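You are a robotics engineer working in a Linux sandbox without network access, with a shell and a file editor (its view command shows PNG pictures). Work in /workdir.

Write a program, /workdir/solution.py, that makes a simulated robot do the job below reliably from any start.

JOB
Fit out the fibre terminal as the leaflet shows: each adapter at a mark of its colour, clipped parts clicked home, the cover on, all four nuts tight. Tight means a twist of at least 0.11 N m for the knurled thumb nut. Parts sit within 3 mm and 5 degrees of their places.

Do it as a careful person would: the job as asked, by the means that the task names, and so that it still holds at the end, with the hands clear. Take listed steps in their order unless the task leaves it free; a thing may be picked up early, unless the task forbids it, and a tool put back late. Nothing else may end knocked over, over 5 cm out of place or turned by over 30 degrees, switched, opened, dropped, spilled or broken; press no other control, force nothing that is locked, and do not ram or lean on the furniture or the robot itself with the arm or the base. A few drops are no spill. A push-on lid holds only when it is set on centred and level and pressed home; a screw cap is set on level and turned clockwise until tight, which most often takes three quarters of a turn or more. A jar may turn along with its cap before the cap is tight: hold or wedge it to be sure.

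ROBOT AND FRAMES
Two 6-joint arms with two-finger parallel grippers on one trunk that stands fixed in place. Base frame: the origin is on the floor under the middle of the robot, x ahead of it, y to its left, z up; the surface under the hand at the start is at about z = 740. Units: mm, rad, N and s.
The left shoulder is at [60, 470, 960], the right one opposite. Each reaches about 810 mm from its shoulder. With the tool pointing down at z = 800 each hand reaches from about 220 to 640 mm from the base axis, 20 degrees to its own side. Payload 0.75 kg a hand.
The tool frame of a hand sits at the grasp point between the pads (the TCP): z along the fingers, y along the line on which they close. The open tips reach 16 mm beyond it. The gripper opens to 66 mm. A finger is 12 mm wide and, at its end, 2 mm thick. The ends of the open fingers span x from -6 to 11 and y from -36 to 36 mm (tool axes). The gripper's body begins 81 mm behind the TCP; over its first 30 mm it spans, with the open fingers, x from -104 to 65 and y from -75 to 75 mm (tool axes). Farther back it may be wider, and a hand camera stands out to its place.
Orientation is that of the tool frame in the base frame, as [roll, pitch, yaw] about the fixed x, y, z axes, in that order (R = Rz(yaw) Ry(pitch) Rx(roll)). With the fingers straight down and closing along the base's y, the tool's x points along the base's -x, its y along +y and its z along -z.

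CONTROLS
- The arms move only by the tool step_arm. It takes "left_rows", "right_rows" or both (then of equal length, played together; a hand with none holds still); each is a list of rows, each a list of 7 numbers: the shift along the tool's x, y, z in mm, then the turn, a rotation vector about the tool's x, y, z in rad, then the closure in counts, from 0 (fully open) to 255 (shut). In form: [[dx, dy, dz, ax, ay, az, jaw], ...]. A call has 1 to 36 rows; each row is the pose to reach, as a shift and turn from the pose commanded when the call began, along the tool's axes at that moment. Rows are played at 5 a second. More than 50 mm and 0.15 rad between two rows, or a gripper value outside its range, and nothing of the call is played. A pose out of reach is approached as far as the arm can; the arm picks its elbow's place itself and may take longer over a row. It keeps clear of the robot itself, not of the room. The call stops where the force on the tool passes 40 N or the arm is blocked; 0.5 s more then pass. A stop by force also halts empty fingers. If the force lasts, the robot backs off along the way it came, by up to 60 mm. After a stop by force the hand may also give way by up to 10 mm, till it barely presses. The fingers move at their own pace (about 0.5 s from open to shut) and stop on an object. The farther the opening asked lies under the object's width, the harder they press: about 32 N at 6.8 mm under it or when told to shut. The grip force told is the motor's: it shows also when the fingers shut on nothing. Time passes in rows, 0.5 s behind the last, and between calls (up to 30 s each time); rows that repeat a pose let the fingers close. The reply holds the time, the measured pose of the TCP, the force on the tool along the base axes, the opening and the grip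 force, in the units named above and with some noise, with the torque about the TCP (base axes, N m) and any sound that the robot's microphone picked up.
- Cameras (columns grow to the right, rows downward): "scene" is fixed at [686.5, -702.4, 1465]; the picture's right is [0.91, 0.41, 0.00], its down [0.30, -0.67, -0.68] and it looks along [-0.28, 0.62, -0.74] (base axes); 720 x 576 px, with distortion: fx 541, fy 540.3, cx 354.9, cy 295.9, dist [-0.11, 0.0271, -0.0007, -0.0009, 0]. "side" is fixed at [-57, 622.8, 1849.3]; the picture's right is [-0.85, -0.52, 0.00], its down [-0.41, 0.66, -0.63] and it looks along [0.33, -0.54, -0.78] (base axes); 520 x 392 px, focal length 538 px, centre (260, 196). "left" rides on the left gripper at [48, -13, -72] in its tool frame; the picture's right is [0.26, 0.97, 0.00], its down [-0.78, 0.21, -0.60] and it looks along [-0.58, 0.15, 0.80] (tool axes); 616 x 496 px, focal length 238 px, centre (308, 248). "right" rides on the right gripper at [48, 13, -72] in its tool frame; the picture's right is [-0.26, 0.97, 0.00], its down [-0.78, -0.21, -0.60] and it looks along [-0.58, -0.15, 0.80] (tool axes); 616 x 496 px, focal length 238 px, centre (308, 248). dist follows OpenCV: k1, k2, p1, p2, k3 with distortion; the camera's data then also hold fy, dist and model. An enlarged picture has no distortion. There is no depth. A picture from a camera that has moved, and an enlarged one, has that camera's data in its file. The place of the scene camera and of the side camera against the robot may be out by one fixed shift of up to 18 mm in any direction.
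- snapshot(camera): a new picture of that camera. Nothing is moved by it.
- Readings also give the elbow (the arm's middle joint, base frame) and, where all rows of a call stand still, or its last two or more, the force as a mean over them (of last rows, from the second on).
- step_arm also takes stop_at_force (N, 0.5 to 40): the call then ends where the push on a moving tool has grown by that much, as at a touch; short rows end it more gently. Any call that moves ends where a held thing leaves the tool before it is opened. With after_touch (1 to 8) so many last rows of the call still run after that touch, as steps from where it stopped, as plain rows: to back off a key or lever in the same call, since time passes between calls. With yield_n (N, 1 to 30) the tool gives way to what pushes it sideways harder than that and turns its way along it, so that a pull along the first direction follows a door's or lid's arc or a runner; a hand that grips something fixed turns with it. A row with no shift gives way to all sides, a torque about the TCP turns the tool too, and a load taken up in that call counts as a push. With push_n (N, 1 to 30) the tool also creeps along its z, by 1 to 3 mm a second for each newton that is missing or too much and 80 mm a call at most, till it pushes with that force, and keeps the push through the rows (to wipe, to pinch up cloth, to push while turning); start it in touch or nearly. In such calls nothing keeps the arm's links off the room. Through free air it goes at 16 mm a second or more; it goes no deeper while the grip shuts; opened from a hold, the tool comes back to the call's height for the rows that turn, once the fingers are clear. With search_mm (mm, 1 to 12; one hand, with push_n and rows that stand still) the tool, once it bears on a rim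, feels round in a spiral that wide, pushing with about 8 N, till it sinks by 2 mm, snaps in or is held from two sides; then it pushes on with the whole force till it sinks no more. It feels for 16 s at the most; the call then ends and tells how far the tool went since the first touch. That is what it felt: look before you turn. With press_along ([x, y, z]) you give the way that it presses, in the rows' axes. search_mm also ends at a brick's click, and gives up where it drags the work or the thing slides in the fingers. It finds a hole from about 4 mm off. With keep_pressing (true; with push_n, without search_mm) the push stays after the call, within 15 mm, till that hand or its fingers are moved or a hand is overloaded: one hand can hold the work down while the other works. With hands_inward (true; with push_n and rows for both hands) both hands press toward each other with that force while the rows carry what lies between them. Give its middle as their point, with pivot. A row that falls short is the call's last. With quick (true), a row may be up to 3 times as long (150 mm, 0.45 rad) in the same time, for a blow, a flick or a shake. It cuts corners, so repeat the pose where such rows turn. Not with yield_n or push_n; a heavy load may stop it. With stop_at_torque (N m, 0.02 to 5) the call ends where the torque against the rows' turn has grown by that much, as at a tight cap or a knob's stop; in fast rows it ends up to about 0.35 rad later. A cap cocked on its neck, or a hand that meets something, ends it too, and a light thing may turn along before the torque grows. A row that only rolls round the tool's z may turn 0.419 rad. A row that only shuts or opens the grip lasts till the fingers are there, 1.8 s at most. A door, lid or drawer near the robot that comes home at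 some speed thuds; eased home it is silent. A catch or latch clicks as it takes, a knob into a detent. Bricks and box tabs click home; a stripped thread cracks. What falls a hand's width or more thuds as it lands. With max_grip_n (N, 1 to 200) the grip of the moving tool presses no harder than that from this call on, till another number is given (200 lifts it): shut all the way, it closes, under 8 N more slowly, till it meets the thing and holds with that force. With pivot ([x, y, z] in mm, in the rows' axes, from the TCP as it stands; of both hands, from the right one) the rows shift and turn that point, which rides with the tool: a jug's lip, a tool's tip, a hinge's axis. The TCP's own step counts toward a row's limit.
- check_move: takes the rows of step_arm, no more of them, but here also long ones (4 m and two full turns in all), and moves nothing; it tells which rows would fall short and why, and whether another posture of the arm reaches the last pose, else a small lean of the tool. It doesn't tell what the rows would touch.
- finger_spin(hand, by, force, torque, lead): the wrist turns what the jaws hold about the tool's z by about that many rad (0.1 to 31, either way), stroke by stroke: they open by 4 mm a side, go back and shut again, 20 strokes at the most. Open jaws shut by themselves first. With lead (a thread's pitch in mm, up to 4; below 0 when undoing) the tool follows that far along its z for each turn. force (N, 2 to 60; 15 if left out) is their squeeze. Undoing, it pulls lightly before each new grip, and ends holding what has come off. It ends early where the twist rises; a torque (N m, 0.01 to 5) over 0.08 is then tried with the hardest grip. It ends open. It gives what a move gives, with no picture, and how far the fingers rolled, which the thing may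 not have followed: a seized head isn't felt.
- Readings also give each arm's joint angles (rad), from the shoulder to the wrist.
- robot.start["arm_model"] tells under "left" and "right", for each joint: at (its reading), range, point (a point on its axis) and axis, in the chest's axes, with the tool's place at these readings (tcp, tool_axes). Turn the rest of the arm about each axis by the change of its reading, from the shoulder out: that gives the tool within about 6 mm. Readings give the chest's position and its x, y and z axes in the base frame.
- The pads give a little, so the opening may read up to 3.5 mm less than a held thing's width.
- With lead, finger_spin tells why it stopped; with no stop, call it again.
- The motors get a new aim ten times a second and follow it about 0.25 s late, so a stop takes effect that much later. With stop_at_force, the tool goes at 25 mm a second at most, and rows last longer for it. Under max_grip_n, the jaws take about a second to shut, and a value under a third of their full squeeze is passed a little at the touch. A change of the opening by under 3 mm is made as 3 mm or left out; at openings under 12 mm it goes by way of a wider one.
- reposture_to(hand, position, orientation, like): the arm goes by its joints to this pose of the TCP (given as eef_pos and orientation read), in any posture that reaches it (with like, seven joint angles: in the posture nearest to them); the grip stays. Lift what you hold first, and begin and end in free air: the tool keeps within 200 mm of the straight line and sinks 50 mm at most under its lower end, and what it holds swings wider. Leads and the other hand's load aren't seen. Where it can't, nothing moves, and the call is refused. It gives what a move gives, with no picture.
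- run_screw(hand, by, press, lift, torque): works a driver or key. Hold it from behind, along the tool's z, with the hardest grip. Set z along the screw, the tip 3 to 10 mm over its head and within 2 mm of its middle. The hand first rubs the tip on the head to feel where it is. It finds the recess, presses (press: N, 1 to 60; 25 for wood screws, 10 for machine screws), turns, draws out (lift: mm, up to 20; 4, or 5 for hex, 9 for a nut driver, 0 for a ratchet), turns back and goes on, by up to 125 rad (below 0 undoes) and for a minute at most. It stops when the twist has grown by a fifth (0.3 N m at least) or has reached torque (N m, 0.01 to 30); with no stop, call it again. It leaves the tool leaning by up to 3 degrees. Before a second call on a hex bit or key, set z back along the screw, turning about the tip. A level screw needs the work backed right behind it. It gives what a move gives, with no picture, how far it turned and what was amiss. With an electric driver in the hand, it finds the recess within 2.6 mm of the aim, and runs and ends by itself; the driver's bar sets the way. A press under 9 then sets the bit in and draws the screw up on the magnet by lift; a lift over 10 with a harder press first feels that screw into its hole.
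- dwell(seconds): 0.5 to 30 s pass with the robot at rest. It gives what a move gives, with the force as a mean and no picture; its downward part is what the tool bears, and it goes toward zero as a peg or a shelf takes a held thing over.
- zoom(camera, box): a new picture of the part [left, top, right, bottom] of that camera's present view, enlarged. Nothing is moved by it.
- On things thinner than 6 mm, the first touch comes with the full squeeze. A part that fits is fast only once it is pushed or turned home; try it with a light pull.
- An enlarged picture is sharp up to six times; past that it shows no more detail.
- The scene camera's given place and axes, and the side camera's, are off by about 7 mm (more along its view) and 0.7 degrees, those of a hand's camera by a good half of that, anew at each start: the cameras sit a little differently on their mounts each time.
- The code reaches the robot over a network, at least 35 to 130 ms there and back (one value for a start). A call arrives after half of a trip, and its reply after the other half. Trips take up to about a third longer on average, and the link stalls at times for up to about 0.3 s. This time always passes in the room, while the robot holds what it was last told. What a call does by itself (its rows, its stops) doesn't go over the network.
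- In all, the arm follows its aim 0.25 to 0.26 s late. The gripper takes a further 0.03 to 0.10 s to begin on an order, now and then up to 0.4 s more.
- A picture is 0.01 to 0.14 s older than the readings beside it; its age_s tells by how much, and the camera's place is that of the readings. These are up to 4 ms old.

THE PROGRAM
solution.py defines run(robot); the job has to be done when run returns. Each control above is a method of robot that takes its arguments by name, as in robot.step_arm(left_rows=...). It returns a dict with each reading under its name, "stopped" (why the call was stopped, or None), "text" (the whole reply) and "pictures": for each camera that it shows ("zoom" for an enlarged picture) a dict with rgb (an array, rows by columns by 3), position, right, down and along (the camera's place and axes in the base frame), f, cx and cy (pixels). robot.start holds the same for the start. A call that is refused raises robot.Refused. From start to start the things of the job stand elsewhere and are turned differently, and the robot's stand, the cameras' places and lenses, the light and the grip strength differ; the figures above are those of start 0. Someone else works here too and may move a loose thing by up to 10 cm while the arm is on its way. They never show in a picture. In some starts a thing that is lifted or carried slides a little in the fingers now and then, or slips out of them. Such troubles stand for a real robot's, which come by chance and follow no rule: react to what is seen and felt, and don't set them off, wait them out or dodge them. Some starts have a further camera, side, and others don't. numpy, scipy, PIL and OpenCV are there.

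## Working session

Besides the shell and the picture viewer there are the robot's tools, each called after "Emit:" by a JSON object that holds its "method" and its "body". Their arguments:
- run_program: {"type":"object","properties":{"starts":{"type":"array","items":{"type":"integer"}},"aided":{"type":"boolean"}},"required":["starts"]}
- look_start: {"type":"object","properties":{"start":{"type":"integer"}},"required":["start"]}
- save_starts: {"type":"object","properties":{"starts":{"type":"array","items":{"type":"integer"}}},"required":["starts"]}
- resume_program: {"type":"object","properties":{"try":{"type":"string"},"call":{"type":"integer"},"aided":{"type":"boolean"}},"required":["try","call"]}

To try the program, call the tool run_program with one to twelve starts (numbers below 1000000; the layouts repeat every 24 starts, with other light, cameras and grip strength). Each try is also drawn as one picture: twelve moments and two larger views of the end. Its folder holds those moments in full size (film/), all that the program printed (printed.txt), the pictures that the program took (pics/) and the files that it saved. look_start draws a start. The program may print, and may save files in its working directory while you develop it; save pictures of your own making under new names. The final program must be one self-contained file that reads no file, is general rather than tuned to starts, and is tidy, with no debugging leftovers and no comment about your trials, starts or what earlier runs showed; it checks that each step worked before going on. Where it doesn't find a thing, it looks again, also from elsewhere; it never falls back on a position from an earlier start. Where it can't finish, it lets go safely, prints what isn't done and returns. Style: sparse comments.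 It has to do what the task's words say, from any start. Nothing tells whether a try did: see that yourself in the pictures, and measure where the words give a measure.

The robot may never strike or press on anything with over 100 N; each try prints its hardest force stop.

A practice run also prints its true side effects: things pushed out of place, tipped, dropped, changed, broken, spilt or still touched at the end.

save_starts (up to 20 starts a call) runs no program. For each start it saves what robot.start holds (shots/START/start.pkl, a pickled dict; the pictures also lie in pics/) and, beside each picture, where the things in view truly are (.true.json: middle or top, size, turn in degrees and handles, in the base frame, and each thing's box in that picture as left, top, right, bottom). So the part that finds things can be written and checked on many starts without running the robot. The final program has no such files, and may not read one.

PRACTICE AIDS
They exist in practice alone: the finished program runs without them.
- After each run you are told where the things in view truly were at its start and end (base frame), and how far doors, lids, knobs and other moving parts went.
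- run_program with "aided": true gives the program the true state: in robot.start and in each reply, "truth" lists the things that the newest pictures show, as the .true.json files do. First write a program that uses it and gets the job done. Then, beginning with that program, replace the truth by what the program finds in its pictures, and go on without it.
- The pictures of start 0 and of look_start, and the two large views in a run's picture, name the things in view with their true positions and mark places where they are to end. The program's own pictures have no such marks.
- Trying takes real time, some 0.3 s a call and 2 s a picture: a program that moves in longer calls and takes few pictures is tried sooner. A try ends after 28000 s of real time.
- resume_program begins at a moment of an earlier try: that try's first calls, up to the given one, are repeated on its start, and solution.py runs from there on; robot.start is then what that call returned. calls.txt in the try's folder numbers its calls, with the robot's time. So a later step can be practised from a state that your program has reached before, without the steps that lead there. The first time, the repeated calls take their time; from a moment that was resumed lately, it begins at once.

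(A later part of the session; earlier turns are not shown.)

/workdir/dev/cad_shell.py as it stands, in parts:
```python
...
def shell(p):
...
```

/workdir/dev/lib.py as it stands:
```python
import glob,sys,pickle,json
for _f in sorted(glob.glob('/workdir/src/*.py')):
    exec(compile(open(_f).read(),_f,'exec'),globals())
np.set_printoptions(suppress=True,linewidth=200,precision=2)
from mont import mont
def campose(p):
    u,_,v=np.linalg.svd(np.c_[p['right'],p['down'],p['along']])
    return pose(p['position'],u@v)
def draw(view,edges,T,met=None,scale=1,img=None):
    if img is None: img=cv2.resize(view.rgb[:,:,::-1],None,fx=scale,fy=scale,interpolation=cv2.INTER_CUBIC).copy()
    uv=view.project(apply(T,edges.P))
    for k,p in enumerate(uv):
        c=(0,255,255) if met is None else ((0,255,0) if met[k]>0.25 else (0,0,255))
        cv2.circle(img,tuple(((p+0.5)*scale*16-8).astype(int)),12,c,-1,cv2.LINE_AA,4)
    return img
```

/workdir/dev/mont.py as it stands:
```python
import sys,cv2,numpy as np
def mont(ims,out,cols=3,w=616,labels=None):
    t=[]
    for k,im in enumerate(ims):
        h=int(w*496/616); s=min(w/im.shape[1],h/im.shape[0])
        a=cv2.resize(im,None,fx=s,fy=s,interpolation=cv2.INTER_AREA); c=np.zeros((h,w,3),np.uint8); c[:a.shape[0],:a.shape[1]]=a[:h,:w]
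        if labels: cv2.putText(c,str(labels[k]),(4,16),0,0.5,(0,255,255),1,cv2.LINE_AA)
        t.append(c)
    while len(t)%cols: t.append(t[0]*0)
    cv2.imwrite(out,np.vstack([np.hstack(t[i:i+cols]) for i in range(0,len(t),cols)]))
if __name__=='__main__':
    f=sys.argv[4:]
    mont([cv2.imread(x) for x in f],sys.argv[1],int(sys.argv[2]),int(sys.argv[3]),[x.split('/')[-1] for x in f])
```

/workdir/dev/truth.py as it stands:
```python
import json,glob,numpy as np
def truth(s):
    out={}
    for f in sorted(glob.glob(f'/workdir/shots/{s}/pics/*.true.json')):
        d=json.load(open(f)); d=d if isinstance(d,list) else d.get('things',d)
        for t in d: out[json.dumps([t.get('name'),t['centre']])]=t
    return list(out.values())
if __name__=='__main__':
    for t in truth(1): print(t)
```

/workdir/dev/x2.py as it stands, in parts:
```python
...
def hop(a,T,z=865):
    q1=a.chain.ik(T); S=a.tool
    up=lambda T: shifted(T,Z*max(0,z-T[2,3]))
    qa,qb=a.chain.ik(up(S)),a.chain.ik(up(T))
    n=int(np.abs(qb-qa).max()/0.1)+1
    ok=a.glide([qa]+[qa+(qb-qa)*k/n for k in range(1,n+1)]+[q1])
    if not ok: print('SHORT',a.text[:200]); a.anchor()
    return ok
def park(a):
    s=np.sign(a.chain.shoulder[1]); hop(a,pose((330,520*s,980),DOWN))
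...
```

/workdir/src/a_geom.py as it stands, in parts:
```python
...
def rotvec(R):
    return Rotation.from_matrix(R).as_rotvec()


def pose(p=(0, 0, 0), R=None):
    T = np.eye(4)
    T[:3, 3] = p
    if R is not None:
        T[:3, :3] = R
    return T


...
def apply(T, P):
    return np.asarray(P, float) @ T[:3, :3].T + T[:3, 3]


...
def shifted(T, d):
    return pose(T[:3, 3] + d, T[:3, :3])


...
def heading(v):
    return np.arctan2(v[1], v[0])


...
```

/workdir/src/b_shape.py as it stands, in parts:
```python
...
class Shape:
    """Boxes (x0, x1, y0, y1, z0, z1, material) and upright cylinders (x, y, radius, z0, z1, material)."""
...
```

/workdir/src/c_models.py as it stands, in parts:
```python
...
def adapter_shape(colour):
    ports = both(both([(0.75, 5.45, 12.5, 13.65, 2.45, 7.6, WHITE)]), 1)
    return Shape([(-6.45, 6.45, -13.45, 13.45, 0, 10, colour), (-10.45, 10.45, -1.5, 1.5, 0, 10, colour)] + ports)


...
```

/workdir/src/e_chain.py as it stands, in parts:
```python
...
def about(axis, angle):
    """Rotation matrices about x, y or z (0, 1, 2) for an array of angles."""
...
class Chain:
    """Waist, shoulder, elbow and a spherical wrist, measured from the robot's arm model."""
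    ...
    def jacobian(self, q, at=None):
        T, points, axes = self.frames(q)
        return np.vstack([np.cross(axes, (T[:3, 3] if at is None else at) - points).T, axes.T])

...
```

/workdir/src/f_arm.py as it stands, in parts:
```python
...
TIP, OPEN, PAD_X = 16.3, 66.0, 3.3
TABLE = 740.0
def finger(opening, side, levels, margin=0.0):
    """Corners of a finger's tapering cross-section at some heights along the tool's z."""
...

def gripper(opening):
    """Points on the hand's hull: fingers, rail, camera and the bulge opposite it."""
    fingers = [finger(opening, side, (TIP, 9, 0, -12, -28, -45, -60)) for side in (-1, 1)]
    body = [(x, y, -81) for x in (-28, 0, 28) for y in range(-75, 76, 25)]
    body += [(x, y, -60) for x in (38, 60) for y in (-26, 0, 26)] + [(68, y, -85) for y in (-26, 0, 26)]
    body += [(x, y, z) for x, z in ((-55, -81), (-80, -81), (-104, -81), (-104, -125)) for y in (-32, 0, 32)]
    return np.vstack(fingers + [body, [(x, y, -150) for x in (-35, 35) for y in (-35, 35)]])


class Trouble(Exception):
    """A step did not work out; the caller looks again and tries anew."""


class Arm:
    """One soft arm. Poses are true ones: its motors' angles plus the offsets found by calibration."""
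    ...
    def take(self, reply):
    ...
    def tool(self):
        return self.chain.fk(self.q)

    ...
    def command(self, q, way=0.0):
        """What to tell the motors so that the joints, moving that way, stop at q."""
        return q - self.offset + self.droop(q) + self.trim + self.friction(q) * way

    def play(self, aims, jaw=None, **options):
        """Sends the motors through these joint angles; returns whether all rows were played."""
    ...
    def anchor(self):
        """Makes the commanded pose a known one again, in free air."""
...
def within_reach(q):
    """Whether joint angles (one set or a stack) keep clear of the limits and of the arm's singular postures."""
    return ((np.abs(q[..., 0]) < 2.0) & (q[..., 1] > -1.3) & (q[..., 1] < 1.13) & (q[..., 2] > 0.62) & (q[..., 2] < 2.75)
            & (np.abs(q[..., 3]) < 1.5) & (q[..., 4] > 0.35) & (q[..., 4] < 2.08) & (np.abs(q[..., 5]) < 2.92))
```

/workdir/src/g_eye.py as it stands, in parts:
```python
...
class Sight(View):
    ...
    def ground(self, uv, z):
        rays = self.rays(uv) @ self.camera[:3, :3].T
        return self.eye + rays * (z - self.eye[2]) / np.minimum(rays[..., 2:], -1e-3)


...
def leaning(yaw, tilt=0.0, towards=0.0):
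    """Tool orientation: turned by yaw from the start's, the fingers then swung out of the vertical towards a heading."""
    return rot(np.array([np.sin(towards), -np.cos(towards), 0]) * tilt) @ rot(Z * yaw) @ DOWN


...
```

```bash
cd /workdir && cat > solution.py <<'EOF'
import sys; sys.path.insert(0,'/workdir/dev')
from x2 import *
def run(robot):
    log=[]; L,R,W=pickle.load(open('/workdir/dev/cal10b.pkl','rb'))[3]
    for a in(L,R): a.robot=robot; a.take(robot.start); a.jaw=0; a.anchor()
    rng=np.random.default_rng(0); park(L); a=R
    def err(T): return apply(a.tool,Z*TIP)-apply(T,Z*TIP)
    def rec(tag,T): log.append((tag,a.q.copy(),a.aim.copy(),a.command(a.q),a.chain.ik(T),err(T)))
    def need(T,soft):
        J=a.chain.jacobian(a.q,apply(a.tool,Z*TIP)); e=np.r_[-err(T),rotvec(T[:3,:3]@a.tool[:3,:3].T)*soft]
        return np.linalg.solve(J,e)
    for k in range(25):
        if k%5==0: T0=pose((rng.uniform(330,480),rng.uniform(-350,-120),830),leaning(rng.choice([0,PI/2,-PI/2]))); dd=np.r_[rng.normal(size=2)*1.0,-4]
        hop(a,T0,870); a.play([a.command(a.chain.ik(T0))]); rec('hop',T0)
        T=shifted(T0,dd); m=k%5; bias=np.zeros(6)
        for i in range(9):
            if i>=6: T=shifted(T,-Z*1.2)
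            d=need(T,1 if m==0 else 0.3); q=a.q+d
            if m in(0,1): way=np.clip(d/0.002,-1,1); a.play([a.command(q,way)]*2+[a.command(q)])
            if m==2: way=np.clip(d/0.001,-1,1); a.play([a.command(q,way)]*2+[a.command(q)])
            if m==3: way=np.clip(d/0.002,-1,1); a.play([a.command(q,way)])
            if m==4:
                way=np.clip(d/0.0015,-1,1); a.play([a.command(q,way)+bias]*3+[a.command(q)+bias]); bias=np.clip(bias+0.5*(q-a.q),-.004,.004)
            rec(m,T)
    pickle.dump(log,open('log.pkl','wb'))
EOF
```

```text
(no output)
```

Emit:
{"method": "run_program", "body": {"starts": [3]}}

```text
start 3: the program ran to its end; ended at 346 s after 279 calls; force stops 0; side effects: none; picture: runs/014_start3/film.png
truly, at the start (base frame, mm): terminal shell middle [461.0, -176.0, 764.0], turned -91.0 degrees; cable clamp middle [581.0, 45.0, 744.0], turned 78.0 degrees; splice deck middle [483.0, 61.0, 745.0], turned 96.0 degrees; clear terminal cover middle [486.0, -431.0, 757.0], turned 173.0 degrees; blue adapter middle [410.0, -3.0, 745.0], turned -74.0 degrees; blue adapter middle [294.0, -266.0, 745.0], turned 46.0 degrees; green adapter middle [295.0, -133.0, 745.0], turned -126.0 degrees; green adapter middle [313.0, -457.0, 745.0], turned -3.0 degrees; blue adapter middle [278.0, -199.0, 745.0], turned -1.0 degrees; green adapter middle [344.0, -241.0, 745.0], turned 29.0 degrees; cable grommet middle [591.0, -125.0, 746.0], turned 147.0 degrees; cable grommet middle [324.0, -354.0, 746.0], turned 104.0 degrees; fibre spool middle [305.0, 98.0, 748.0], turned 164.0 degrees; fibre spool middle [385.0, 131.0, 748.0], turned 42.0 degrees; splitter module middle [326.0, -12.0, 746.0], turned -2.0 degrees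; knurled thumb nut middle [620.0, -187.0, 747.0], turned 167.0 degrees
truly, at the end (base frame, mm): terminal shell middle [461.0, -176.0, 764.0], turned -91.0 degrees; cable clamp middle [581.0, 45.0, 744.0], turned 78.0 degrees; splice deck middle [483.0, 61.0, 745.0], turned 96.0 degrees; clear terminal cover middle [486.0, -431.0, 757.0], turned 173.0 degrees; blue adapter middle [410.0, -3.0, 745.0], turned -74.0 degrees; blue adapter middle [294.0, -266.0, 745.0], turned 46.0 degrees; green adapter middle [295.0, -133.0, 745.0], turned -126.0 degrees; green adapter middle [313.0, -457.0, 745.0], turned -3.0 degrees; blue adapter middle [278.0, -199.0, 745.0], turned -1.0 degrees; green adapter middle [344.0, -241.0, 745.0], turned 29.0 degrees; cable grommet middle [591.0, -125.0, 746.0], turned 147.0 degrees; cable grommet middle [324.0, -354.0, 746.0], turned 104.0 degrees; fibre spool middle [305.0, 98.0, 748.0], turned 164.0 degrees; fibre spool middle [385.0, 131.0, 748.0], turned 42.0 degrees; splitter module middle [326.0, -12.0, 746.0], turned -2.0 degrees; knurled thumb nut middle [620.0, -187.0, 747.0], turned 167.0 degrees
```

```bash
cd /workdir/dev && python3 - <<'EOF'
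from lib import *
log=pickle.load(open('/workdir/runs/014_start3/log.pkl','rb'))
for m in range(5):
  for k in range(10*m,len(log),50):
    print(log[k+1][0],'hop',log[k][5],' | '.join('%.2f,%5.2f'%(norm(l[5][:2]),l[5][2]) for l in log[k+1:k+10]))
EOF
```

```text
0 hop [-0.2  -1.17 -0.47] 0.53, 0.21 | 1.01, 0.46 | 0.34, 0.28 | 0.59, 0.30 | 0.32, 0.40 | 0.50, 0.43 | 0.29,-0.14 | 0.77, 0.54 | 1.16, 0.44
0 hop [ 0.77  0.18 -1.16] 0.42,-0.14 | 0.15,-0.03 | 0.75, 0.12 | 0.81,-0.16 | 0.30,-0.16 | 0.39,-0.18 | 0.46, 1.03 | 1.27,-0.40 | 0.40, 0.40
0 hop [ 1.61 -0.24 -0.51] 2.19, 0.00 | 0.76,-0.24 | 0.68,-0.07 | 1.49,-0.11 | 1.15,-0.06 | 0.56, 0.15 | 1.22, 1.11 | 1.18,-0.58 | 1.54, 0.62
0 hop [-0.46  0.63 -0.93] 0.38,-0.75 | 0.84, 0.25 | 0.83, 0.24 | 0.83, 0.24 | 0.76, 0.24 | 0.83, 0.24 | 0.52,-0.51 | 0.24,-0.13 | 1.13,-2.09
0 hop [ 0.52 -0.12 -0.89] 1.47,-1.70 | 0.62,-0.46 | 1.18, 0.23 | 0.84, 0.05 | 0.16, 0.13 | 0.36, 0.12 | 0.39,-0.94 | 0.82, 0.28 | 0.98,-0.73
1 hop [ 0.32 -0.68 -2.01] 0.66,-0.82 | 0.29, 0.54 | 0.42, 0.44 | 0.68, 0.43 | 0.67, 0.35 | 0.56, 0.52 | 0.57,-0.27 | 1.49, 0.84 | 0.67, 0.40
1 hop [-0.06 -1.1  -1.58] 0.34,-1.20 | 0.44,-1.02 | 0.60,-0.51 | 1.17,-0.44 | 1.01,-1.12 | 0.75,-0.76 | 0.33,-0.57 | 0.30, 0.64 | 0.48,-0.33
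1 hop [-0.15  0.67 -1.01] 0.75, 0.18 | 0.82, 0.19 | 0.77, 0.10 | 0.78, 0.19 | 0.73, 0.20 | 0.77, 0.16 | 0.59, 0.56 | 0.74, 1.35 | 0.86,-1.34
1 hop [ 0.27  0.2  -1.27] 0.55,-0.16 | 0.21,-0.11 | 0.21,-0.11 | 0.24,-0.10 | 0.27,-0.10 | 0.34,-0.01 | 0.30,-0.50 | 0.27,-1.45 | 0.11,-0.25
1 hop [ 0.24 -0.55 -0.67] 1.57,-1.98 | 1.08,-0.44 | 0.64,-0.95 | 0.62,-0.85 | 0.94,-0.87 | 0.86,-0.77 | 1.52, 0.30 | 1.15, 0.31 | 0.99,-0.11
2 hop [-1.05 -0.95 -1.48] 0.14, 0.10 | 0.08, 0.09 | 0.19, 0.18 | 0.20, 0.18 | 0.10, 0.21 | 0.27, 0.19 | 0.62,-0.22 | 0.42,-0.15 | 0.28,-0.44
2 hop [-0.15 -1.45 -0.78] 1.08,-0.08 | 0.44,-0.80 | 1.33, 0.39 | 2.25, 0.13 | 1.60,-0.65 | 1.49,-0.44 | 1.21, 0.86 | 1.58, 0.07 | 1.36,-1.54
2 hop [-0.26  0.19 -0.16] 2.05, 1.25 | 0.61,-0.75 | 0.71, 0.31 | 1.06,-1.63 | 0.99,-0.62 | 2.74, 1.63 | 1.12,-0.74 | 0.81,-0.27 | 0.67, 0.40
2 hop [ 0.76  0.3  -1.2 ] 0.29,-0.72 | 0.65,-0.63 | 0.65,-0.63 | 0.58,-0.56 | 0.58,-0.56 | 0.47,-0.57 | 0.33,-0.19 | 0.38,-1.07 | 0.63, 0.13
2 hop [ 0.26 -0.86 -1.66] 0.07,-1.74 | 0.22,-1.61 | 0.33,-1.52 | 0.24,-1.35 | 0.17,-1.36 | 0.02,-1.26 | 0.72, 0.03 | 0.81,-0.92 | 1.69, 0.08
3 hop [-0.02 -0.81 -0.22] 0.32,-0.86 | 0.22, 0.14 | 0.31, 0.20 | 0.50, 0.24 | 0.50, 0.23 | 0.39, 0.21 | 0.77,-0.58 | 0.23, 0.44 | 0.85,-0.39
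3 hop [-0.82 -1.68 -1.48] 0.46,-1.51 | 0.56,-1.31 | 0.53,-0.24 | 0.27,-0.11 | 0.21,-0.05 | 0.21,-0.61 | 0.44, 0.21 | 1.35, 0.92 | 2.03, 2.00
3 hop [-1.05 -0.43 -1.5 ] 1.22,-0.39 | 0.66,-0.58 | 0.41,-0.49 | 1.51,-0.21 | 1.67,-1.90 | 0.41, 0.84 | 0.71, 0.35 | 1.08, 0.32 | 1.62, 1.28
3 hop [ 0.6  -0.03  0.1 ] 0.53,-1.05 | 0.80,-0.75 | 0.40, 0.87 | 0.85, 0.16 | 0.17, 0.21 | 0.91, 0.25 | 1.24, 0.93 | 1.31,-0.22 | 0.73,-0.34
3 hop [-0.22  0.17 -1.58] 0.54,-1.37 | 0.72, 0.64 | 1.11,-0.46 | 0.37,-0.81 | 0.12,-0.65 | 0.31,-0.34 | 0.43,-2.06 | 0.06,-1.03 | 0.37, 0.23
4 hop [-0.82 -0.65 -1.33] 0.25,-0.05 | 0.27,-0.03 | 0.22,-0.04 | 0.36, 0.12 | 0.44, 0.05 | 0.63,-0.76 | 1.47,-0.90 | 1.20,-0.83 | 0.72, 0.20
4 hop [ 0.58 -1.   -1.21] 0.66,-0.63 | 0.32,-0.54 | 0.25, 0.48 | 0.20, 0.47 | 0.81, 0.46 | 0.42,-1.55 | 0.14, 1.07 | 1.35,-0.35 | 1.48,-0.22
4 hop [ 0.46  1.12 -0.66] 0.28,-0.33 | 0.11,-0.26 | 0.25,-0.15 | 0.44,-0.07 | 1.01,-0.05 | 1.01,-1.61 | 1.41, 0.31 | 0.85,-0.99 | 0.44, 0.35
4 hop [-0.37 -0.23 -0.8 ] 0.45,-1.85 | 0.48,-1.03 | 0.32, 0.53 | 0.32,-0.25 | 0.84, 0.05 | 0.78, 0.05 | 1.79,-0.75 | 1.54, 0.06 | 0.36, 0.08
4 hop [ 0.14 -0.31 -0.63] 0.83,-2.67 | 1.01,-0.42 | 1.07, 0.10 | 0.75,-0.72 | 0.92, 0.04 | 0.83, 0.07 | 1.70, 1.03 | 1.58,-1.40 | 1.20,-1.36
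```

```bash
cd /workdir
cd dev; cat maps.py; python3 maps.py; ls -la /tmp/*.png
```

```text
from lib import *
from truth import truth
ims=[];mx=[]
col={'blue':(255,120,0),'green':(0,200,0),'fibre':(0,220,255),'clamp':(0,0,255),'deck':(90,90,90),'grommet':(160,60,160),'nut':(0,0,0),'splitter':(200,200,0),'shell':(255,255,255),'cover':(255,220,200)}
for s in range(20):
    im=np.full((250,400,3),150,np.uint8); k=0.38
    px=lambda p:(int(200-p[1]*k-15),int(250-(p[0]-130)*k))
    for sg in(1,-1): cv2.circle(im,px((60,470*sg)),int(585*k),(120,120,120),1)
    far=[]
    for t in truth(s):
        c=[v for n,v in col.items() if n in t['name']][0]; a,b,h=t['size']
        if t['tilt']>45: b=h
        T=flat(*t['centre'],rad(t['yaw'])); P=apply(T,[[a/2,b/2,0],[-a/2,b/2,0],[-a/2,-b/2,0],[a/2,-b/2,0]])
        cv2.fillPoly(im,[np.array([px(p) for p in P])],c)
        r=min(np.hypot(t['centre'][0]-60,t['centre'][1]-470*sg) for sg in(1,-1))
        if r>590: far.append((t['name'].split()[-1],int(r)))
    print(s,len(truth(s)),far)
    cv2.putText(im,str(s),(4,16),0,0.5,(0,0,0),1); im[:1]=0; im[:,:1]=0; ims.append(im)
cv2.imwrite('/tmp/m.png',np.vstack([np.hstack(ims[i:i+4]) for i in range(0,20,4)]))
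0 16 [('nut', 638)]
1 16 [('deck', 652), ('nut', 722)]
2 16 [('module', 641), ('nut', 712)]
3 16 [('clamp', 672), ('grommet', 633), ('nut', 627)]
4 16 [('spool', 648), ('nut', 680)]
5 16 [('clamp', 620), ('nut', 634)]
6 16 [('clamp', 598), ('nut', 684)]
7 16 [('module', 692), ('nut', 664)]
8 16 [('spool', 673), ('nut', 617)]
9 16 [('clamp', 689), ('grommet', 605), ('module', 610), ('nut', 590)]
10 16 [('spool', 627), ('nut', 645)]
11 16 [('deck', 625)]
12 16 [('module', 628), ('nut', 657)]
13 16 [('nut', 692)]
14 16 [('module', 597)]
15 16 [('grommet', 608), ('spool', 696), ('module', 698), ('nut', 676)]
16 16 []
17 16 [('module', 708), ('nut', 670)]
18 16 [('nut', 595)]
19 16 []
-rw-r--r-- 1 agent agent  348966 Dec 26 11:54 /tmp/lay.png
-rw-r--r-- 1 agent agent 4568906 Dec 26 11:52 /tmp/leaf.png
-rw-r--r-- 1 agent agent  111535 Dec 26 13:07 /tmp/m.png
-rw-r--r-- 1 agent agent 3512167 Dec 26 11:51 /tmp/m0.png
-rw-r--r-- 1 agent agent 2781418 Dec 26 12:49 /tmp/m1.png
-rw-r--r-- 1 agent agent 1475290 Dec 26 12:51 /tmp/m2.png
-rw-r--r-- 1 agent agent 3211089 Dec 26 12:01 /tmp/m3.png
```

View /tmp/m.png

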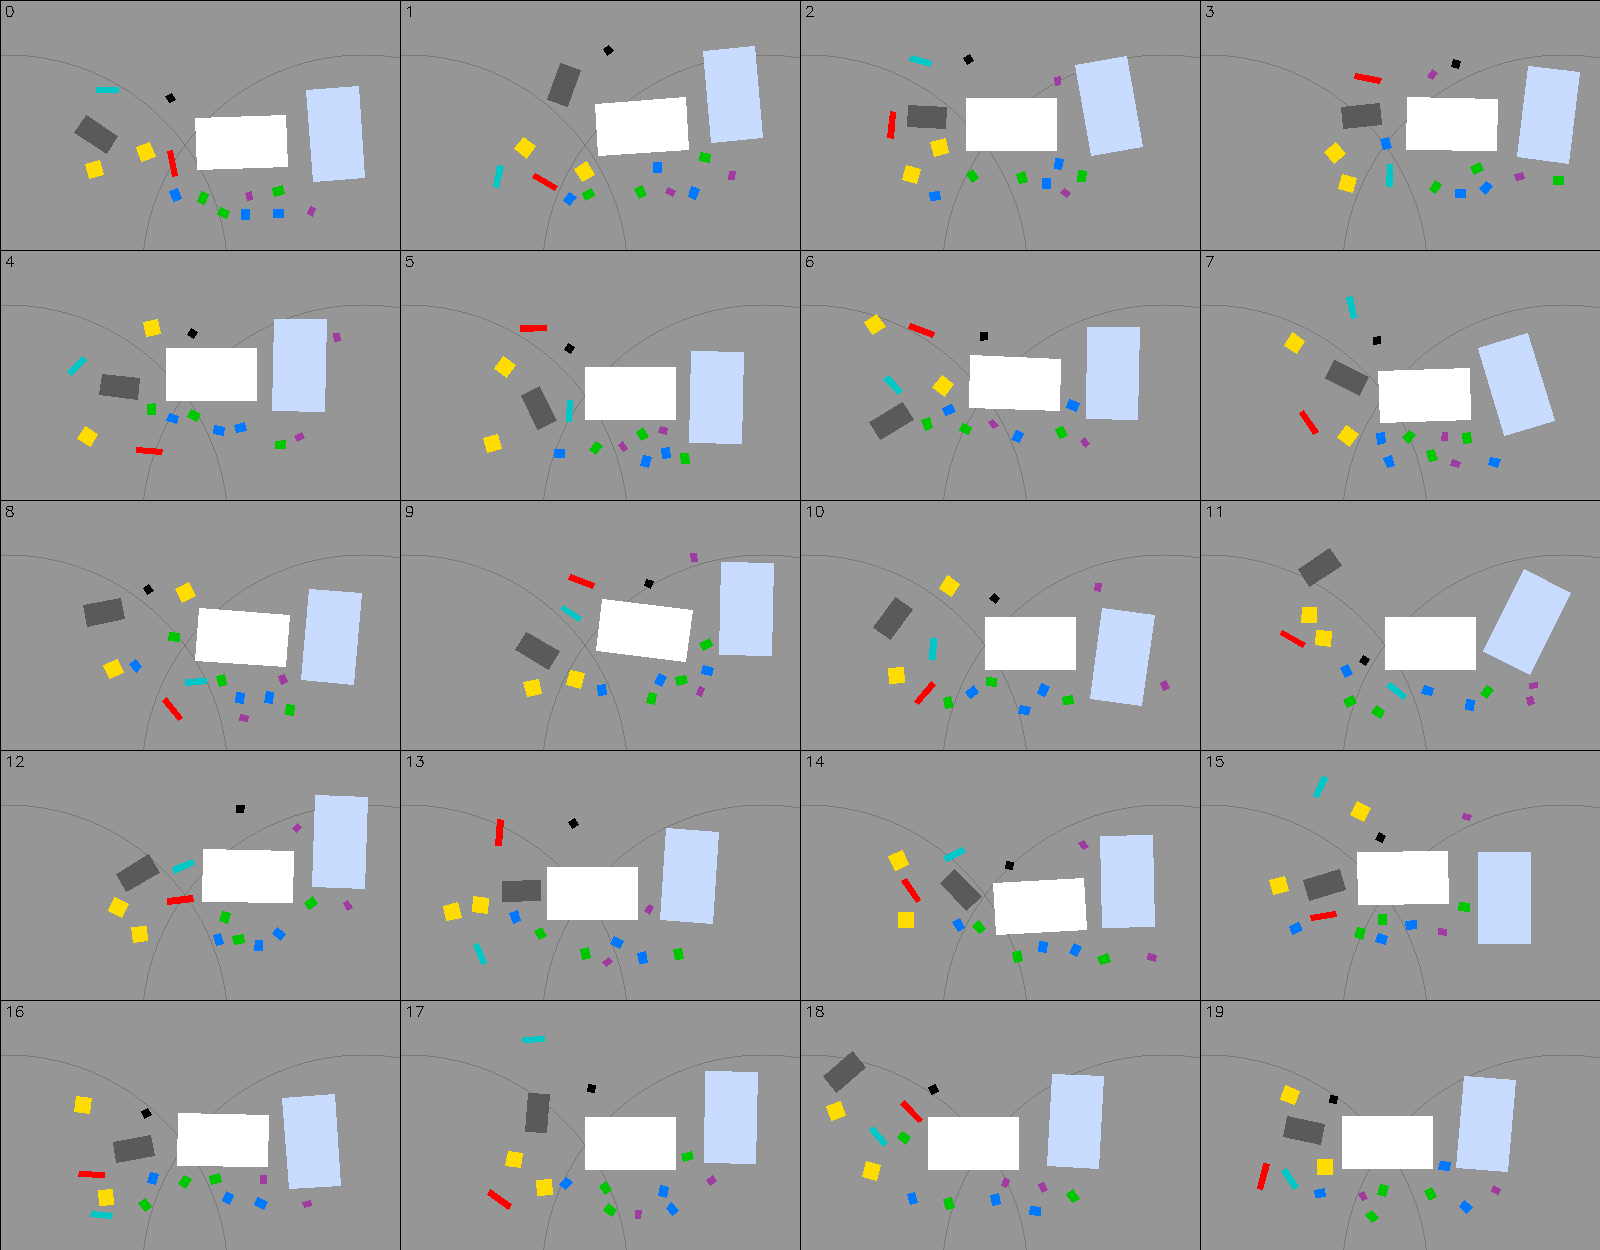

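```bash
cd /workdir && python3 - <<'EOF'
import pickle,numpy as np
s=pickle.load(open('shots/3/start.pkl','rb')); m=s['arm_model']['right']; print(np.array(m['range']).round(3).tolist()); print([k for k in s])
import sys; sys.path.insert(0,'dev')
from lib import *
c=Chain(m,960); print(c.upper,c.fore,c.hand,c.crook,c.shoulder,c.sign)
EOF
cat > src/h_bench.py <<'EOF'


# ---------------------------------------------------------------- the bench

ON_SIDE = [rot(X * PI / 2), rot(-X * PI / 2)]


class Kind:
    """A sort of part: its look, the point where it is pinched, and the axis across which it is held for fitting."""

    def __init__(self, name, shape, count, pinch, across, push, flips=False, bulk=None, weight=0.0, spans=None):
        self.name, self.shape, self.count, self.push, self.weight = name, shape, count, push, weight
        self.pinch, self.across, self.round = np.array(pinch, float), across, across is None
        self.flips = flips  # upside down is as good as upright
        self.bulk = bulk or shape
        self.spans = np.array(spans or shape.size, float)
        self.radius = norm(self.bulk.size) / 2
        lo, hi = self.bulk.centre - self.bulk.size / 2, self.bulk.centre + self.bulk.size / 2
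        grid = np.stack(np.meshgrid(*(np.linspace(a, b, int((b - a) / 14) + 2) for a, b in zip(lo, hi))), -1).reshape(-1, 3)
        if not len(self.bulk.lo):
            grid[:, :2] *= np.minimum(hi[0] / np.maximum(norm(grid[:, :2], axis=1, keepdims=True), 1e-6), 1)
        self.hull = grid

    def resting(self, R, x, y):
        """The pose on the table with that orientation and the middle over x, y."""
        middle = R @ self.bulk.centre
        return pose((x - middle[0], y - middle[1], TABLE - (self.hull @ R[2]).min()), R)


COVER_BULK = Shape([(-100, 100, -68, 68, 0, 18, GLASS), (-32, 32, -8, 8, 0, 33.4, WHITE), (-120, 120, -9, 9, 0, 18, WHITE)])
shell_kind = Kind("shell", SHELL, 1, (PINS[0], 20, 10), None, 0, weight=1.5, spans=(12, 12, 99))
spool = Kind("spool", SPOOL, 2, (0, 0, 14.5), None, 18)
splitter = Kind("splitter", SPLITTER, 1, (0, 0, 10.5), 1, 22, flips=True)
blue_adapter, green_adapter = (Kind(name + " adapter", adapter_shape(colour), 3, (0, 0, 5.3), 1, 22, flips=True)
                               for name, colour in (("blue", BLUE), ("green", GREEN)))
grommet = Kind("grommet", GROMMET, 2, (0, 0, 8), 1, 22)
clamp = Kind("clamp", CLAMP, 1, (0, 0, 5), 1, 8, flips=True)
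nut = Kind("nut", NUT, 4, (0, 0, 9), None, 4)
deck = Kind("deck", DECK, 1, (0, 0, 5.5), 1, 18)
holder = Kind("holder", HOLDER, 2, (0, 0, 9.5), 1, 22)
cover = Kind("cover", COVER, 1, (0, 0, 25), 1, 10, bulk=COVER_BULK, weight=1.0, spans=(99, 16, 99))
LOOSE = (spool, splitter, blue_adapter, green_adapter, grommet, clamp, nut, deck, holder, cover)


class Part:
    def __init__(self, kind, T):
        self.kind, self.T = kind, T

    @property
    def middle(self):
        return apply(self.T, self.kind.bulk.centre)


class Site:
    """A part's place in the shell; entry is how far above it the part first meets what guides it."""

    def __init__(self, kind, at, entry):
        self.kind, self.at, self.entry, self.part = kind, pose(at), entry, None


def leaflet_steps(colours):
    deck_top = 15.65 + 3.6
    return ([Site(spool, (x, -10, 4), 14.3) for x in POSTS] + [Site(splitter, (46, -29, 4), 5.8)]
            + [Site(kind, (x, -63.5, 11.3), 10.7) for kind, x in zip(colours, SLOTS)]
            + [Site(grommet, (x, 66.5, 4), 18) for x in NOTCHES] + [Site(clamp, (-57, 38, 12), 14)]
            + [Site(nut, (x, 38, 19.6), 6.4) for x in CLAMP_STUDS] + [Site(deck, (44, 20, 15.65), 10)]
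            + [Site(holder, (44 + x, 20, deck_top), 4.8) for x in (-19, 19)] + [Site(cover, (0, 0, 22), 12.6)]
            + [Site(nut, (x, 0, 40), 7.3) for x in COVER_STUDS])


MAP_CORNER, MAP_SIZE = np.array([0.0, -800.0]), (1600, 900)
PLATFORM_X, PLATFORM_TOP = 172, 836


def cells(P):
    """Columns and rows of points in the 1 mm maps."""
    i = np.clip(np.round(P[..., :2] - MAP_CORNER), 0, np.array(MAP_SIZE[::-1]) - 1).astype(np.int32)
    return i[..., ::-1]


def look_up(chart, P):
    i = cells(P)
    return chart[i[..., 1], i[..., 0]]


def disc(radius):
    return cv2.getStructuringElement(cv2.MORPH_ELLIPSE, (2 * radius + 1,) * 2)


def solids(shape):
    """The corner points of each of a shape's solids."""
    boxes = [np.array([[x, y, z] for x in (a[0], b[0]) for y in (a[1], b[1]) for z in (a[2], b[2])])
             for a, b in zip(shape.lo, shape.hi)]
    ring = np.arange(12) * PI / 6
    return boxes + [np.array([[x + r * np.cos(a), y + r * np.sin(a), z] for a in ring for z in (z0, z1)])
                    for x, y, r, z0, z1, _ in shape.cyl]


class Relief:
    """Heights of all that the hands must keep clear of, and the room left for setting things down."""

    def __init__(self, ground, usable, parts):
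        heights = ground.copy()
        blocks = [apply(part.T, P) for part in parts for P in solids(part.kind.bulk)]
        for P in sorted(blocks, key=lambda P: P[:, 2].max()):
            cv2.fillConvexPoly(heights, cv2.convexHull(cells(P).copy()), float(P[:, 2].max()))
        heights = np.maximum(heights, ground)
        self.fine = cv2.dilate(heights, disc(1))
        self.coarse = cv2.dilate(heights, disc(8)) + 3
        self.room = cv2.distanceTransform((heights < TABLE + 1).astype(np.uint8), cv2.DIST_L2, 3) * usable

    def clearance(self, tools, opening, held=None):
        """The least height of the hand, and of points that it holds, over the relief, for a stack of tool poses."""
        R, p = np.swapaxes(tools[:, :3, :3], 1, 2), tools[:, None, :3, 3]
        apart = np.sign(FINGERS[:, 1:2]) * tools[:, None, :3, 1] * np.reshape(opening, (-1, 1, 1)) / 2
        body = BODY if held is None else np.vstack([BODY, held])
        return np.minimum(*((P[..., 2] - look_up(chart, P)).min(1)
                            for P, chart in ((FINGERS @ R + p + apart, self.fine), (body @ R + p, self.coarse))))
EOF
python3 - <<'EOF'
s=open('/workdir/src/f_arm.py').read()
a=s.index('def gripper(opening):'); b=s.index('class Trouble')
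s=s[:a]+'''def hand_hull():
    """Points on the shut fingers, and on the rest of the hand: rail, camera and the bulge opposite it."""
    fingers = []
    for z in (TIP, 14, 11, 7, 2, -4, -11, -19, -28, -38, -50):
        for side in (-1, 1):
            a, b, c, d = finger(0, side, (z,))
            fingers += [p + (q - p) * s for p, q in ((a, c), (b, d)) for s in np.linspace(0, 1, 4)]
    body = [(x, y, -81) for x in (-28, -14, 0, 14, 28) for y in range(-75, 76, 15)]
    lens = ((38, -60), (49, -60), (60, -60), (64, -72), (68, -85), (68, -100))
    bulge = ((-42, -81), (-57, -81), (-72, -81), (-88, -81), (-104, -81), (-104, -100), (-104, -125))
    body += [(x, y, z) for x, z in lens for y in range(-26, 27, 13)]
    body += [(x, y, z) for x, z in bulge for y in range(-32, 33, 16)]
    body += [(x, y, z) for x in (-35, 0, 35) for y in (-35, 0, 35) for z in (-115, -150, -200)]
    return np.array(fingers), np.array(body, float)


FINGERS, BODY = hand_hull()


'''+s[b:]
open('/workdir/src/f_arm.py','w').write(s)
EOF
```

```text
[[-3.054, 3.054], [-1.815, 1.222], [0.0, 0.0], [0.035, 3.107], [-3.054, 3.054], [-1.833, 2.199], [-3.054, 3.054]]
['stopped', 'text', 'time_s', 'left_eef_pos', 'left_orientation', 'left_contact_force', 'left_torque', 'left_opening', 'left_gripper_force', 'left_joint angles', 'left_elbow', 'right_eef_pos', 'right_orientation', 'right_contact_force', 'right_torque', 'right_opening', 'right_gripper_force', 'right_joint angles', 'right_elbow', 'chest position', 'chest axes', 'pictures', 'arm_model']
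305.8298873556998 300.02578222546146 199.7385040496699 0.19599450167983254 [  60. -470.  960.] [1. 1. 1. 1. 1. 1.]
```

```bash
cd /workdir && sed -i 's/(q\[..., 1\] < 1.13)/(q[..., 1] < 1.19)/' src/f_arm.py && cat > src/i_plan.py <<'EOF'


# ---------------------------------------------------------------- planning grips and moves

def strain(arm, tools):
    """A cost of reaching tool poses: small in the middle of the arm's range, infinite beyond it."""
    q = arm.chain.ik(tools)
    over = lambda value, width: np.maximum(value / width, 0) ** 2
    cost = (over(1.0 - q[..., 2], 0.4) + over(q[..., 1] - 1.1, 0.12) + over(0.7 - q[..., 4], 0.3)
            + over(q[..., 4] - 1.85, 0.3) + over(np.abs(q[..., 3]) - 0.7, 0.8) + over(np.abs(q[..., 5]) - 1.9, 1.6))
    return np.where(within_reach(q), cost, np.inf)


def poses(p, R):
    T = np.zeros(np.broadcast_shapes(p.shape[:-1], R.shape[:-2]) + (4, 4))
    T[..., :3, :3], T[..., :3, 3], T[..., 3, 3] = R, p, 1
    return T


def combos(*values):
    return [v.ravel() for v in np.meshgrid(*map(np.asarray, values), indexing="ij")]


def upright(kind, T):
    return (abs(T[2, 2]) if kind.flips else T[2, 2]) > 0.9


def cross_ways(kind, T):
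    """The level directions across which a part can be gripped: heading, width, and its length the other way."""
    R = T[:3, :3]
    if kind.round and abs(R[2, 2]) > 0.7:
        return [(a, kind.spans[0], 0) for a in np.arange(12) * PI / 12]
    if kind.round:
        return [(heading(R[:, 2]) + PI / 2, kind.spans[0], 0), (heading(R[:, 2]), kind.spans[2], 0)]
    level = np.argsort(np.abs(R[2]))[:2]
    return [(heading(R[:, i]), kind.spans[i], min(kind.spans[j], 70)) for i, j in (level, level[::-1]) if kind.spans[i] < 58]


class Grips:
    """Tool poses that grip a part, with the jaws' openings, the widths gripped and their costs."""

    def __init__(self, tools, opening, width, tilt, cost):
        self.tools, self.opening, self.width, self.tilt, self.cost = tools, opening, width, tilt, cost

    def __len__(self):
        return len(self.cost)

    def __getitem__(self, i):
        return Grips(self.tools[i], self.opening[i], self.width[i], self.tilt[i], self.cost[i])

    def feasible(self, arm, relief):
        """Those that the arm can take without touching anything, best first."""
        cost = self.cost + strain(arm, self.tools)
        grips = Grips(self.tools, self.opening, self.width, self.tilt, cost)[np.isfinite(cost)]
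        if len(grips):
            clear = relief.clearance(grips.tools, grips.opening)
            roomy = relief.clearance(grips.tools, grips.opening + 5)
            grips.cost = np.where(clear > 0.3, grips.cost + 0.5 * (roomy < 0.3), np.inf)
        order = np.argsort(grips.cost)
        return grips[order[np.isfinite(grips.cost[order])]]


def grips_on(kind, T, ways, tilts=(0,), rolls=(0,), skews=(0,), shifts=(0,), pad=PAD_X):
    """Grips across the given ways: tilted about the closing line, rolled, turned askew or shifted along the part."""
    way, side, tilt, roll, skew, shift, gap_each = combos(range(len(ways)), (0, PI), rad(tilts), rad(rolls), rad(skews),
                                                          shifts, (4.5, 2.5))
    angle, width, length = np.array(ways)[way].T
    R = about(2, angle + side + skew - PI / 2) @ DOWN @ about(1, tilt) @ about(0, roll)
    flat_down = abs(T[2, 2]) > 0.9
    pinch = apply(T, kind.bulk.centre) if not flat_down else apply(T, kind.pinch)
    if flat_down and T[2, 2] < 0:
        pinch[2] = apply(T, kind.bulk.centre * 2 - kind.pinch)[2] if kind.flips else apply(T, kind.bulk.centre)[2]
    along = np.c_[-np.sin(angle), np.cos(angle), 0 * angle] * (shift * np.maximum(length - 24, 0) / 2)[:, None]
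    tools = poses(pinch + along - R @ np.array([pad, 0, TIP - 3.5]), R)
    opening = np.minimum(width / np.cos(skew) + 12 * np.abs(np.tan(skew)) + 2 * gap_each, OPEN)
    lowest = (tools[:, 2, 3] + R[:, 2, 2] * TIP + np.minimum(R[:, 2, 0] * -1.6, R[:, 2, 0] * 8.3)
              - np.abs(R[:, 2, 1]) * (opening / 2 + 1.4))
    tools[:, 2, 3] += np.maximum(TABLE + 1.4 - lowest, 0)
    top = apply(T, kind.hull)[:, 2].max()
    higher_tip = np.maximum(lowest, TABLE + 1.4) + np.abs(R[:, 2, 1]) * (opening + width) / 2
    cost = ((tilt / 0.55) ** 2 + (roll / 0.2) ** 2 + (skew / 0.25) ** 2 + np.abs(shift) + 0.4 * (gap_each < 3)
            + 0.01 * width)
    keep = (higher_tip < top - 2) & ((length > 24) | (shift == 0))
    return Grips(tools, opening, width, tilt, cost)[keep]


def fitting_grips(kind, T):
    """The upright grips with which a part goes into the shell."""
    ways = cross_ways(kind, T) if kind.round else [(heading(T[:3, kind.across]), kind.spans[kind.across], 0)]
    return grips_on(kind, T, ways, pad=1.0 if kind is nut else PAD_X)


def carrying_grips(kind, T):
    if kind in (shell_kind, cover):
        return grips_on(kind, T, cross_ways(kind, T), tilts=(0, 8, -8, 16, -16, 24, -24))
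    crooked = dict(rolls=(0, 12, -12), skews=(0, 18, -18), shifts=(0, 1, -1))
    return grips_on(kind, T, cross_ways(kind, T), tilts=(0, 12, -12, 24, -24, 33, -33, 40, -40, -45, -49),
                    **({} if kind.round else crooked))


def site_tools(site, W):
    """The tool poses in which a part can be held when it sits at its site."""
    kind, T = site.kind, W @ site.at
    ways = [(heading(T[:3, 1]), kind.spans[1], 0)]
    if kind is nut:
        ways = [(heading(T[:3, 1]) + a, kind.spans[1], 0) for a in np.arange(4) * PI / 4]
    return grips_on(kind, T, ways).tools[::2]


def fitters(arms, site, W):
    return [arm for arm in arms if strain(arm, site_tools(site, W)).min() < 1.3]


class Move:
    """Picking a part up and setting it down elsewhere, where it comes to rest at T."""

    def __init__(self, arm, grip, release, T, cost):
        self.arm, self.grip, self.release, self.T, self.cost = arm, grip, release, T, cost


SPOTS = np.stack(combos(np.arange(200, 640, 12.0), np.arange(-520, 420, 12.0)), -1)
RESIDUE = rad(14)


def set_downs(arm, kind, grips, T, after, relief, wish, limit):
    """Moves with one of the grips that leave the part turned by after (one rotation for each grip), or that about z."""
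    spots = SPOTS[(look_up(relief.room, SPOTS) > kind.bulk.size.min() / 2 + 6) & np.isfinite(wish(SPOTS))]
    rng, found = np.random.default_rng(len(spots)), []
    for k in range(len(grips) if len(spots) else 0):
        grip, (tipped, settled) = grips[k], after(grips[k])
        spot, yaw = spots[rng.integers(len(spots), size=1500)], rng.uniform(-PI, PI, 1500)
        turn = poses(np.c_[spot, 0 * yaw], about(2, yaw))
        rest = kind.resting(settled @ T[:3, :3], 0, 0)
        tools = turn @ kind.resting(tipped @ T[:3, :3], 0, 0) @ inv(T) @ grip.tools
        tools[:, 2, 3] += 0.5
        cost = grip.cost + strain(arm, tools) + wish(spot) + 0.1 * np.abs(yaw) + norm(spot - T[:2, 3], axis=1) / 600
        best = np.argsort(cost)[:min(np.isfinite(cost).sum(), 400)]
        if len(best):
            foot = apply(rest, kind.hull) @ np.swapaxes(turn[best, :3, :3], 1, 2) + turn[best, None, :3, 3]
            room = look_up(relief.room, foot).min(1)
            free = (room > 6) & (relief.clearance(tools[best], grip.opening + 3) > 0.3)
            total = np.where(free, cost[best] + 2 * np.maximum(1 - room / 24, 0), np.inf)
            found += [Move(arm, grip, tools[best[i]], turn[best[i]] @ rest, total[i])
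                      for i in np.argsort(total)[:limit] if free[i]]
    return found


def varied(grips, count):
    """The best grips that differ in their leaning."""
    chosen = []
    for k, tool in enumerate(grips.tools):
        if len(chosen) < count and all(np.abs(tool[:3, :3] - grips.tools[j, :3, :3]).max() > 0.19 for j in chosen):
            chosen.append(k)
    return grips[np.array(chosen, int)]


def carries(arm, kind, T, around, without, wish, limit=2):
    grips = varied(carrying_grips(kind, T).feasible(arm, around), 12)
    return set_downs(arm, kind, grips, T, lambda grip: (np.eye(3), np.eye(3)), without, wish, limit)


def tippings(arm, kind, T, around, without, wish, limit=2):
    """Moves that tip a part over by a quarter turn towards standing; it drops the last bit by itself."""
    top = T[:3, 2]
    ways = [way for way in cross_ways(kind, T) if abs(np.cos(way[0]) * top[0] + np.sin(way[0]) * top[1]) < 0.3]
    if not ways:
        return []
    grips = grips_on(kind, T, ways, tilts=(-38, -43, -47, 30, 35), skews=(0,))
    if abs(top[2]) < 0.7 and not kind.flips:
        grips = grips[grips.tools[:, :3, 2] @ top < 0]

    def after(grip):
        axis = -np.sign(grip.tilt) * grip.tools[:3, 1]
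        return rot(axis * (PI / 2 - RESIDUE)), rot(axis * PI / 2)

    return set_downs(arm, kind, varied(grips.feasible(arm, around), 4), T, after, without, wish, limit)


def near_shoulders(arms, avoid=None):
    """A wish for spots that are well within the reach of one of these arms."""
    def wish(spots):
        r = np.min([norm(spots - arm.chain.shoulder[:2], axis=1) for arm in arms], 0)
        cost = (np.maximum(r - 480, 0) / 90) ** 2 + (np.maximum(270 - spots[:, 0], 0) / 50) ** 2
        return cost if avoid is None else np.where(avoid(spots), np.inf, cost)
    return wish


class Planner:
    """Finds the few moves that bring a part upright to where a fitting arm can take it."""

    def __init__(self, arms, relief_with, kind):
        self.arms, self.relief_with, self.kind = arms, relief_with, kind
        self.without = relief_with(None)

    def take(self, T, takers):
        """The best arm and grip for fitting the part that lies at T, if any."""
        if not upright(self.kind, T):
            return None
        around = self.relief_with(T)
        options = [(arm, fitting_grips(self.kind, T).feasible(arm, around)) for arm in takers]
        options = [(arm, grips[0]) for arm, grips in options if len(grips)]
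        return min(options, key=lambda option: option[1].cost, default=None)

    def moves(self, T, takers, tip):
        around, wish = self.relief_with(T), near_shoulders(takers)
        found = [move for arm in self.arms
                 for move in (tippings if tip else carries)(arm, self.kind, T, around, self.without, wish)]
        return sorted(found, key=lambda move: move.cost)

    def route(self, T, takers, depth):
        """A list of that many moves after which the part can be taken, or None."""
        if depth == 0:
            return [] if self.take(T, takers) else None
        quarters = 0 if upright(self.kind, T) else 1 if abs(T[2, 2]) < 0.7 else 2
        options = self.moves(T, takers if depth == 1 else self.arms, True)[:6] if 0 < quarters <= depth else []
        if quarters < depth:
            options += self.moves(T, takers, False)[:(12, 8, 4, 3)[depth - 1]]
        for move in options:
            rest = self.route(move.T, takers, depth - 1)
            if rest is not None:
                return [move] + rest
        return None
EOF
cd dev && cat > t14.py <<'EOF'
from lib import *
from truth import truth
import time
class Rob: pass
def arms_of(s):
    r=Rob(); r.start=pickle.load(open(f'/workdir/shots/{s}/start.pkl','rb')); return [Arm(r,'right'),Arm(r,'left')]
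KN={'terminal shell':shell_kind,'cable clamp':clamp,'splice deck':deck,'clear terminal cover':cover,'blue adapter':blue_adapter,'green adapter':green_adapter,'cable grommet':grommet,'fibre spool':spool,'splitter module':splitter,'knurled thumb nut':nut}
def parts_of(tr,rng):
    return [Part(KN[t['name']],KN[t['name']].resting(rot(Z*rad(t['yaw']))@(ON_SIDE[rng.integers(2)] if t['tilt']>45 else np.eye(3)),*t['centre'][:2])) for t in tr]
def ground_of(parts):
    g=np.full(MAP_SIZE[::-1],TABLE,np.float32); g[:PLATFORM_X]=PLATFORM_TOP
    P=np.vstack([apply(p.T,p.kind.hull) for p in parts]); u=np.zeros(g.shape,np.uint8); cv2.fillConvexPoly(u,cv2.convexHull(cells(P).copy()),1)
    foot=int(max(p.middle[0] for p in parts if p.kind is not cover)+30); foot=max(foot,int(parts[0].T[0,3]+190))
    g[foot:]=np.minimum(TABLE+1.73*np.arange(len(g)-foot),1010)[:,None]
    return g,cv2.dilate(u,disc(8))
if __name__=='__main__':
  for s in map(int,sys.argv[1:]):
    arms=arms_of(s); parts=parts_of(truth(s),np.random.default_rng(s)); parts.sort(key=lambda p:p.kind is not shell_kind); g,u=ground_of(parts); out=[]; t0=time.time()
    for p in parts[1:]:
        pl=Planner(arms,lambda T:Relief(g,u,[o for o in parts if o is not p]+([] if T is None else [Part(p.kind,T)])),p.kind)
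        for d in range(5):
            r=pl.route(p.T,arms[:1],d)
            if r is not None: break
        if r!=[]: out.append(p.kind.name[:6]+':'+('NONE' if r is None else '+'.join('%s%d(%.1f)'%(m.arm.name[0],np.degrees(m.grip.tilt),m.cost) for m in r)))
    print(s,'%.0fs'%(time.time()-t0),' '.join(out),flush=True)
EOF
time python3 t14.py 0 1 2 3
```

```text
0 5s deck:l-12(4.5)+r24(3.7) blue a:r12(0.5) blue a:r12(0.6) green :r12(0.5) gromme:r12(0.8)+r29(2.6) gromme:r29(2.4) spool:l0(1.1) spool:l0(1.3) splitt:l29(4.0) nut:l-24(1.2)
1 2s clamp:l-12(0.7) deck:l-24(3.0) gromme:r29(1.4) gromme:r29(1.9) spool:l0(1.2) splitt:l29(2.5) nut:r-45(4.7)
2 3s clamp:l0(0.7) deck:l0(1.4) blue a:l0(0.5) gromme:r-12(0.7)+r29(2.8) gromme:r12(0.4)+r29(1.4) spool:l0(0.8) spool:l0(0.7) splitt:l29(3.0) nut:l-40(3.6)
3 3s clamp:l-24(4.4) deck:l12(2.1) gromme:r29(1.9) gromme:r12(0.4)+r29(1.6) spool:r-12(1.1) spool:l0(1.3) splitt:l29(2.4) nut:r-24(1.1)
real	0m14.259s
user	0m14.007s
sys	0m0.349s
```

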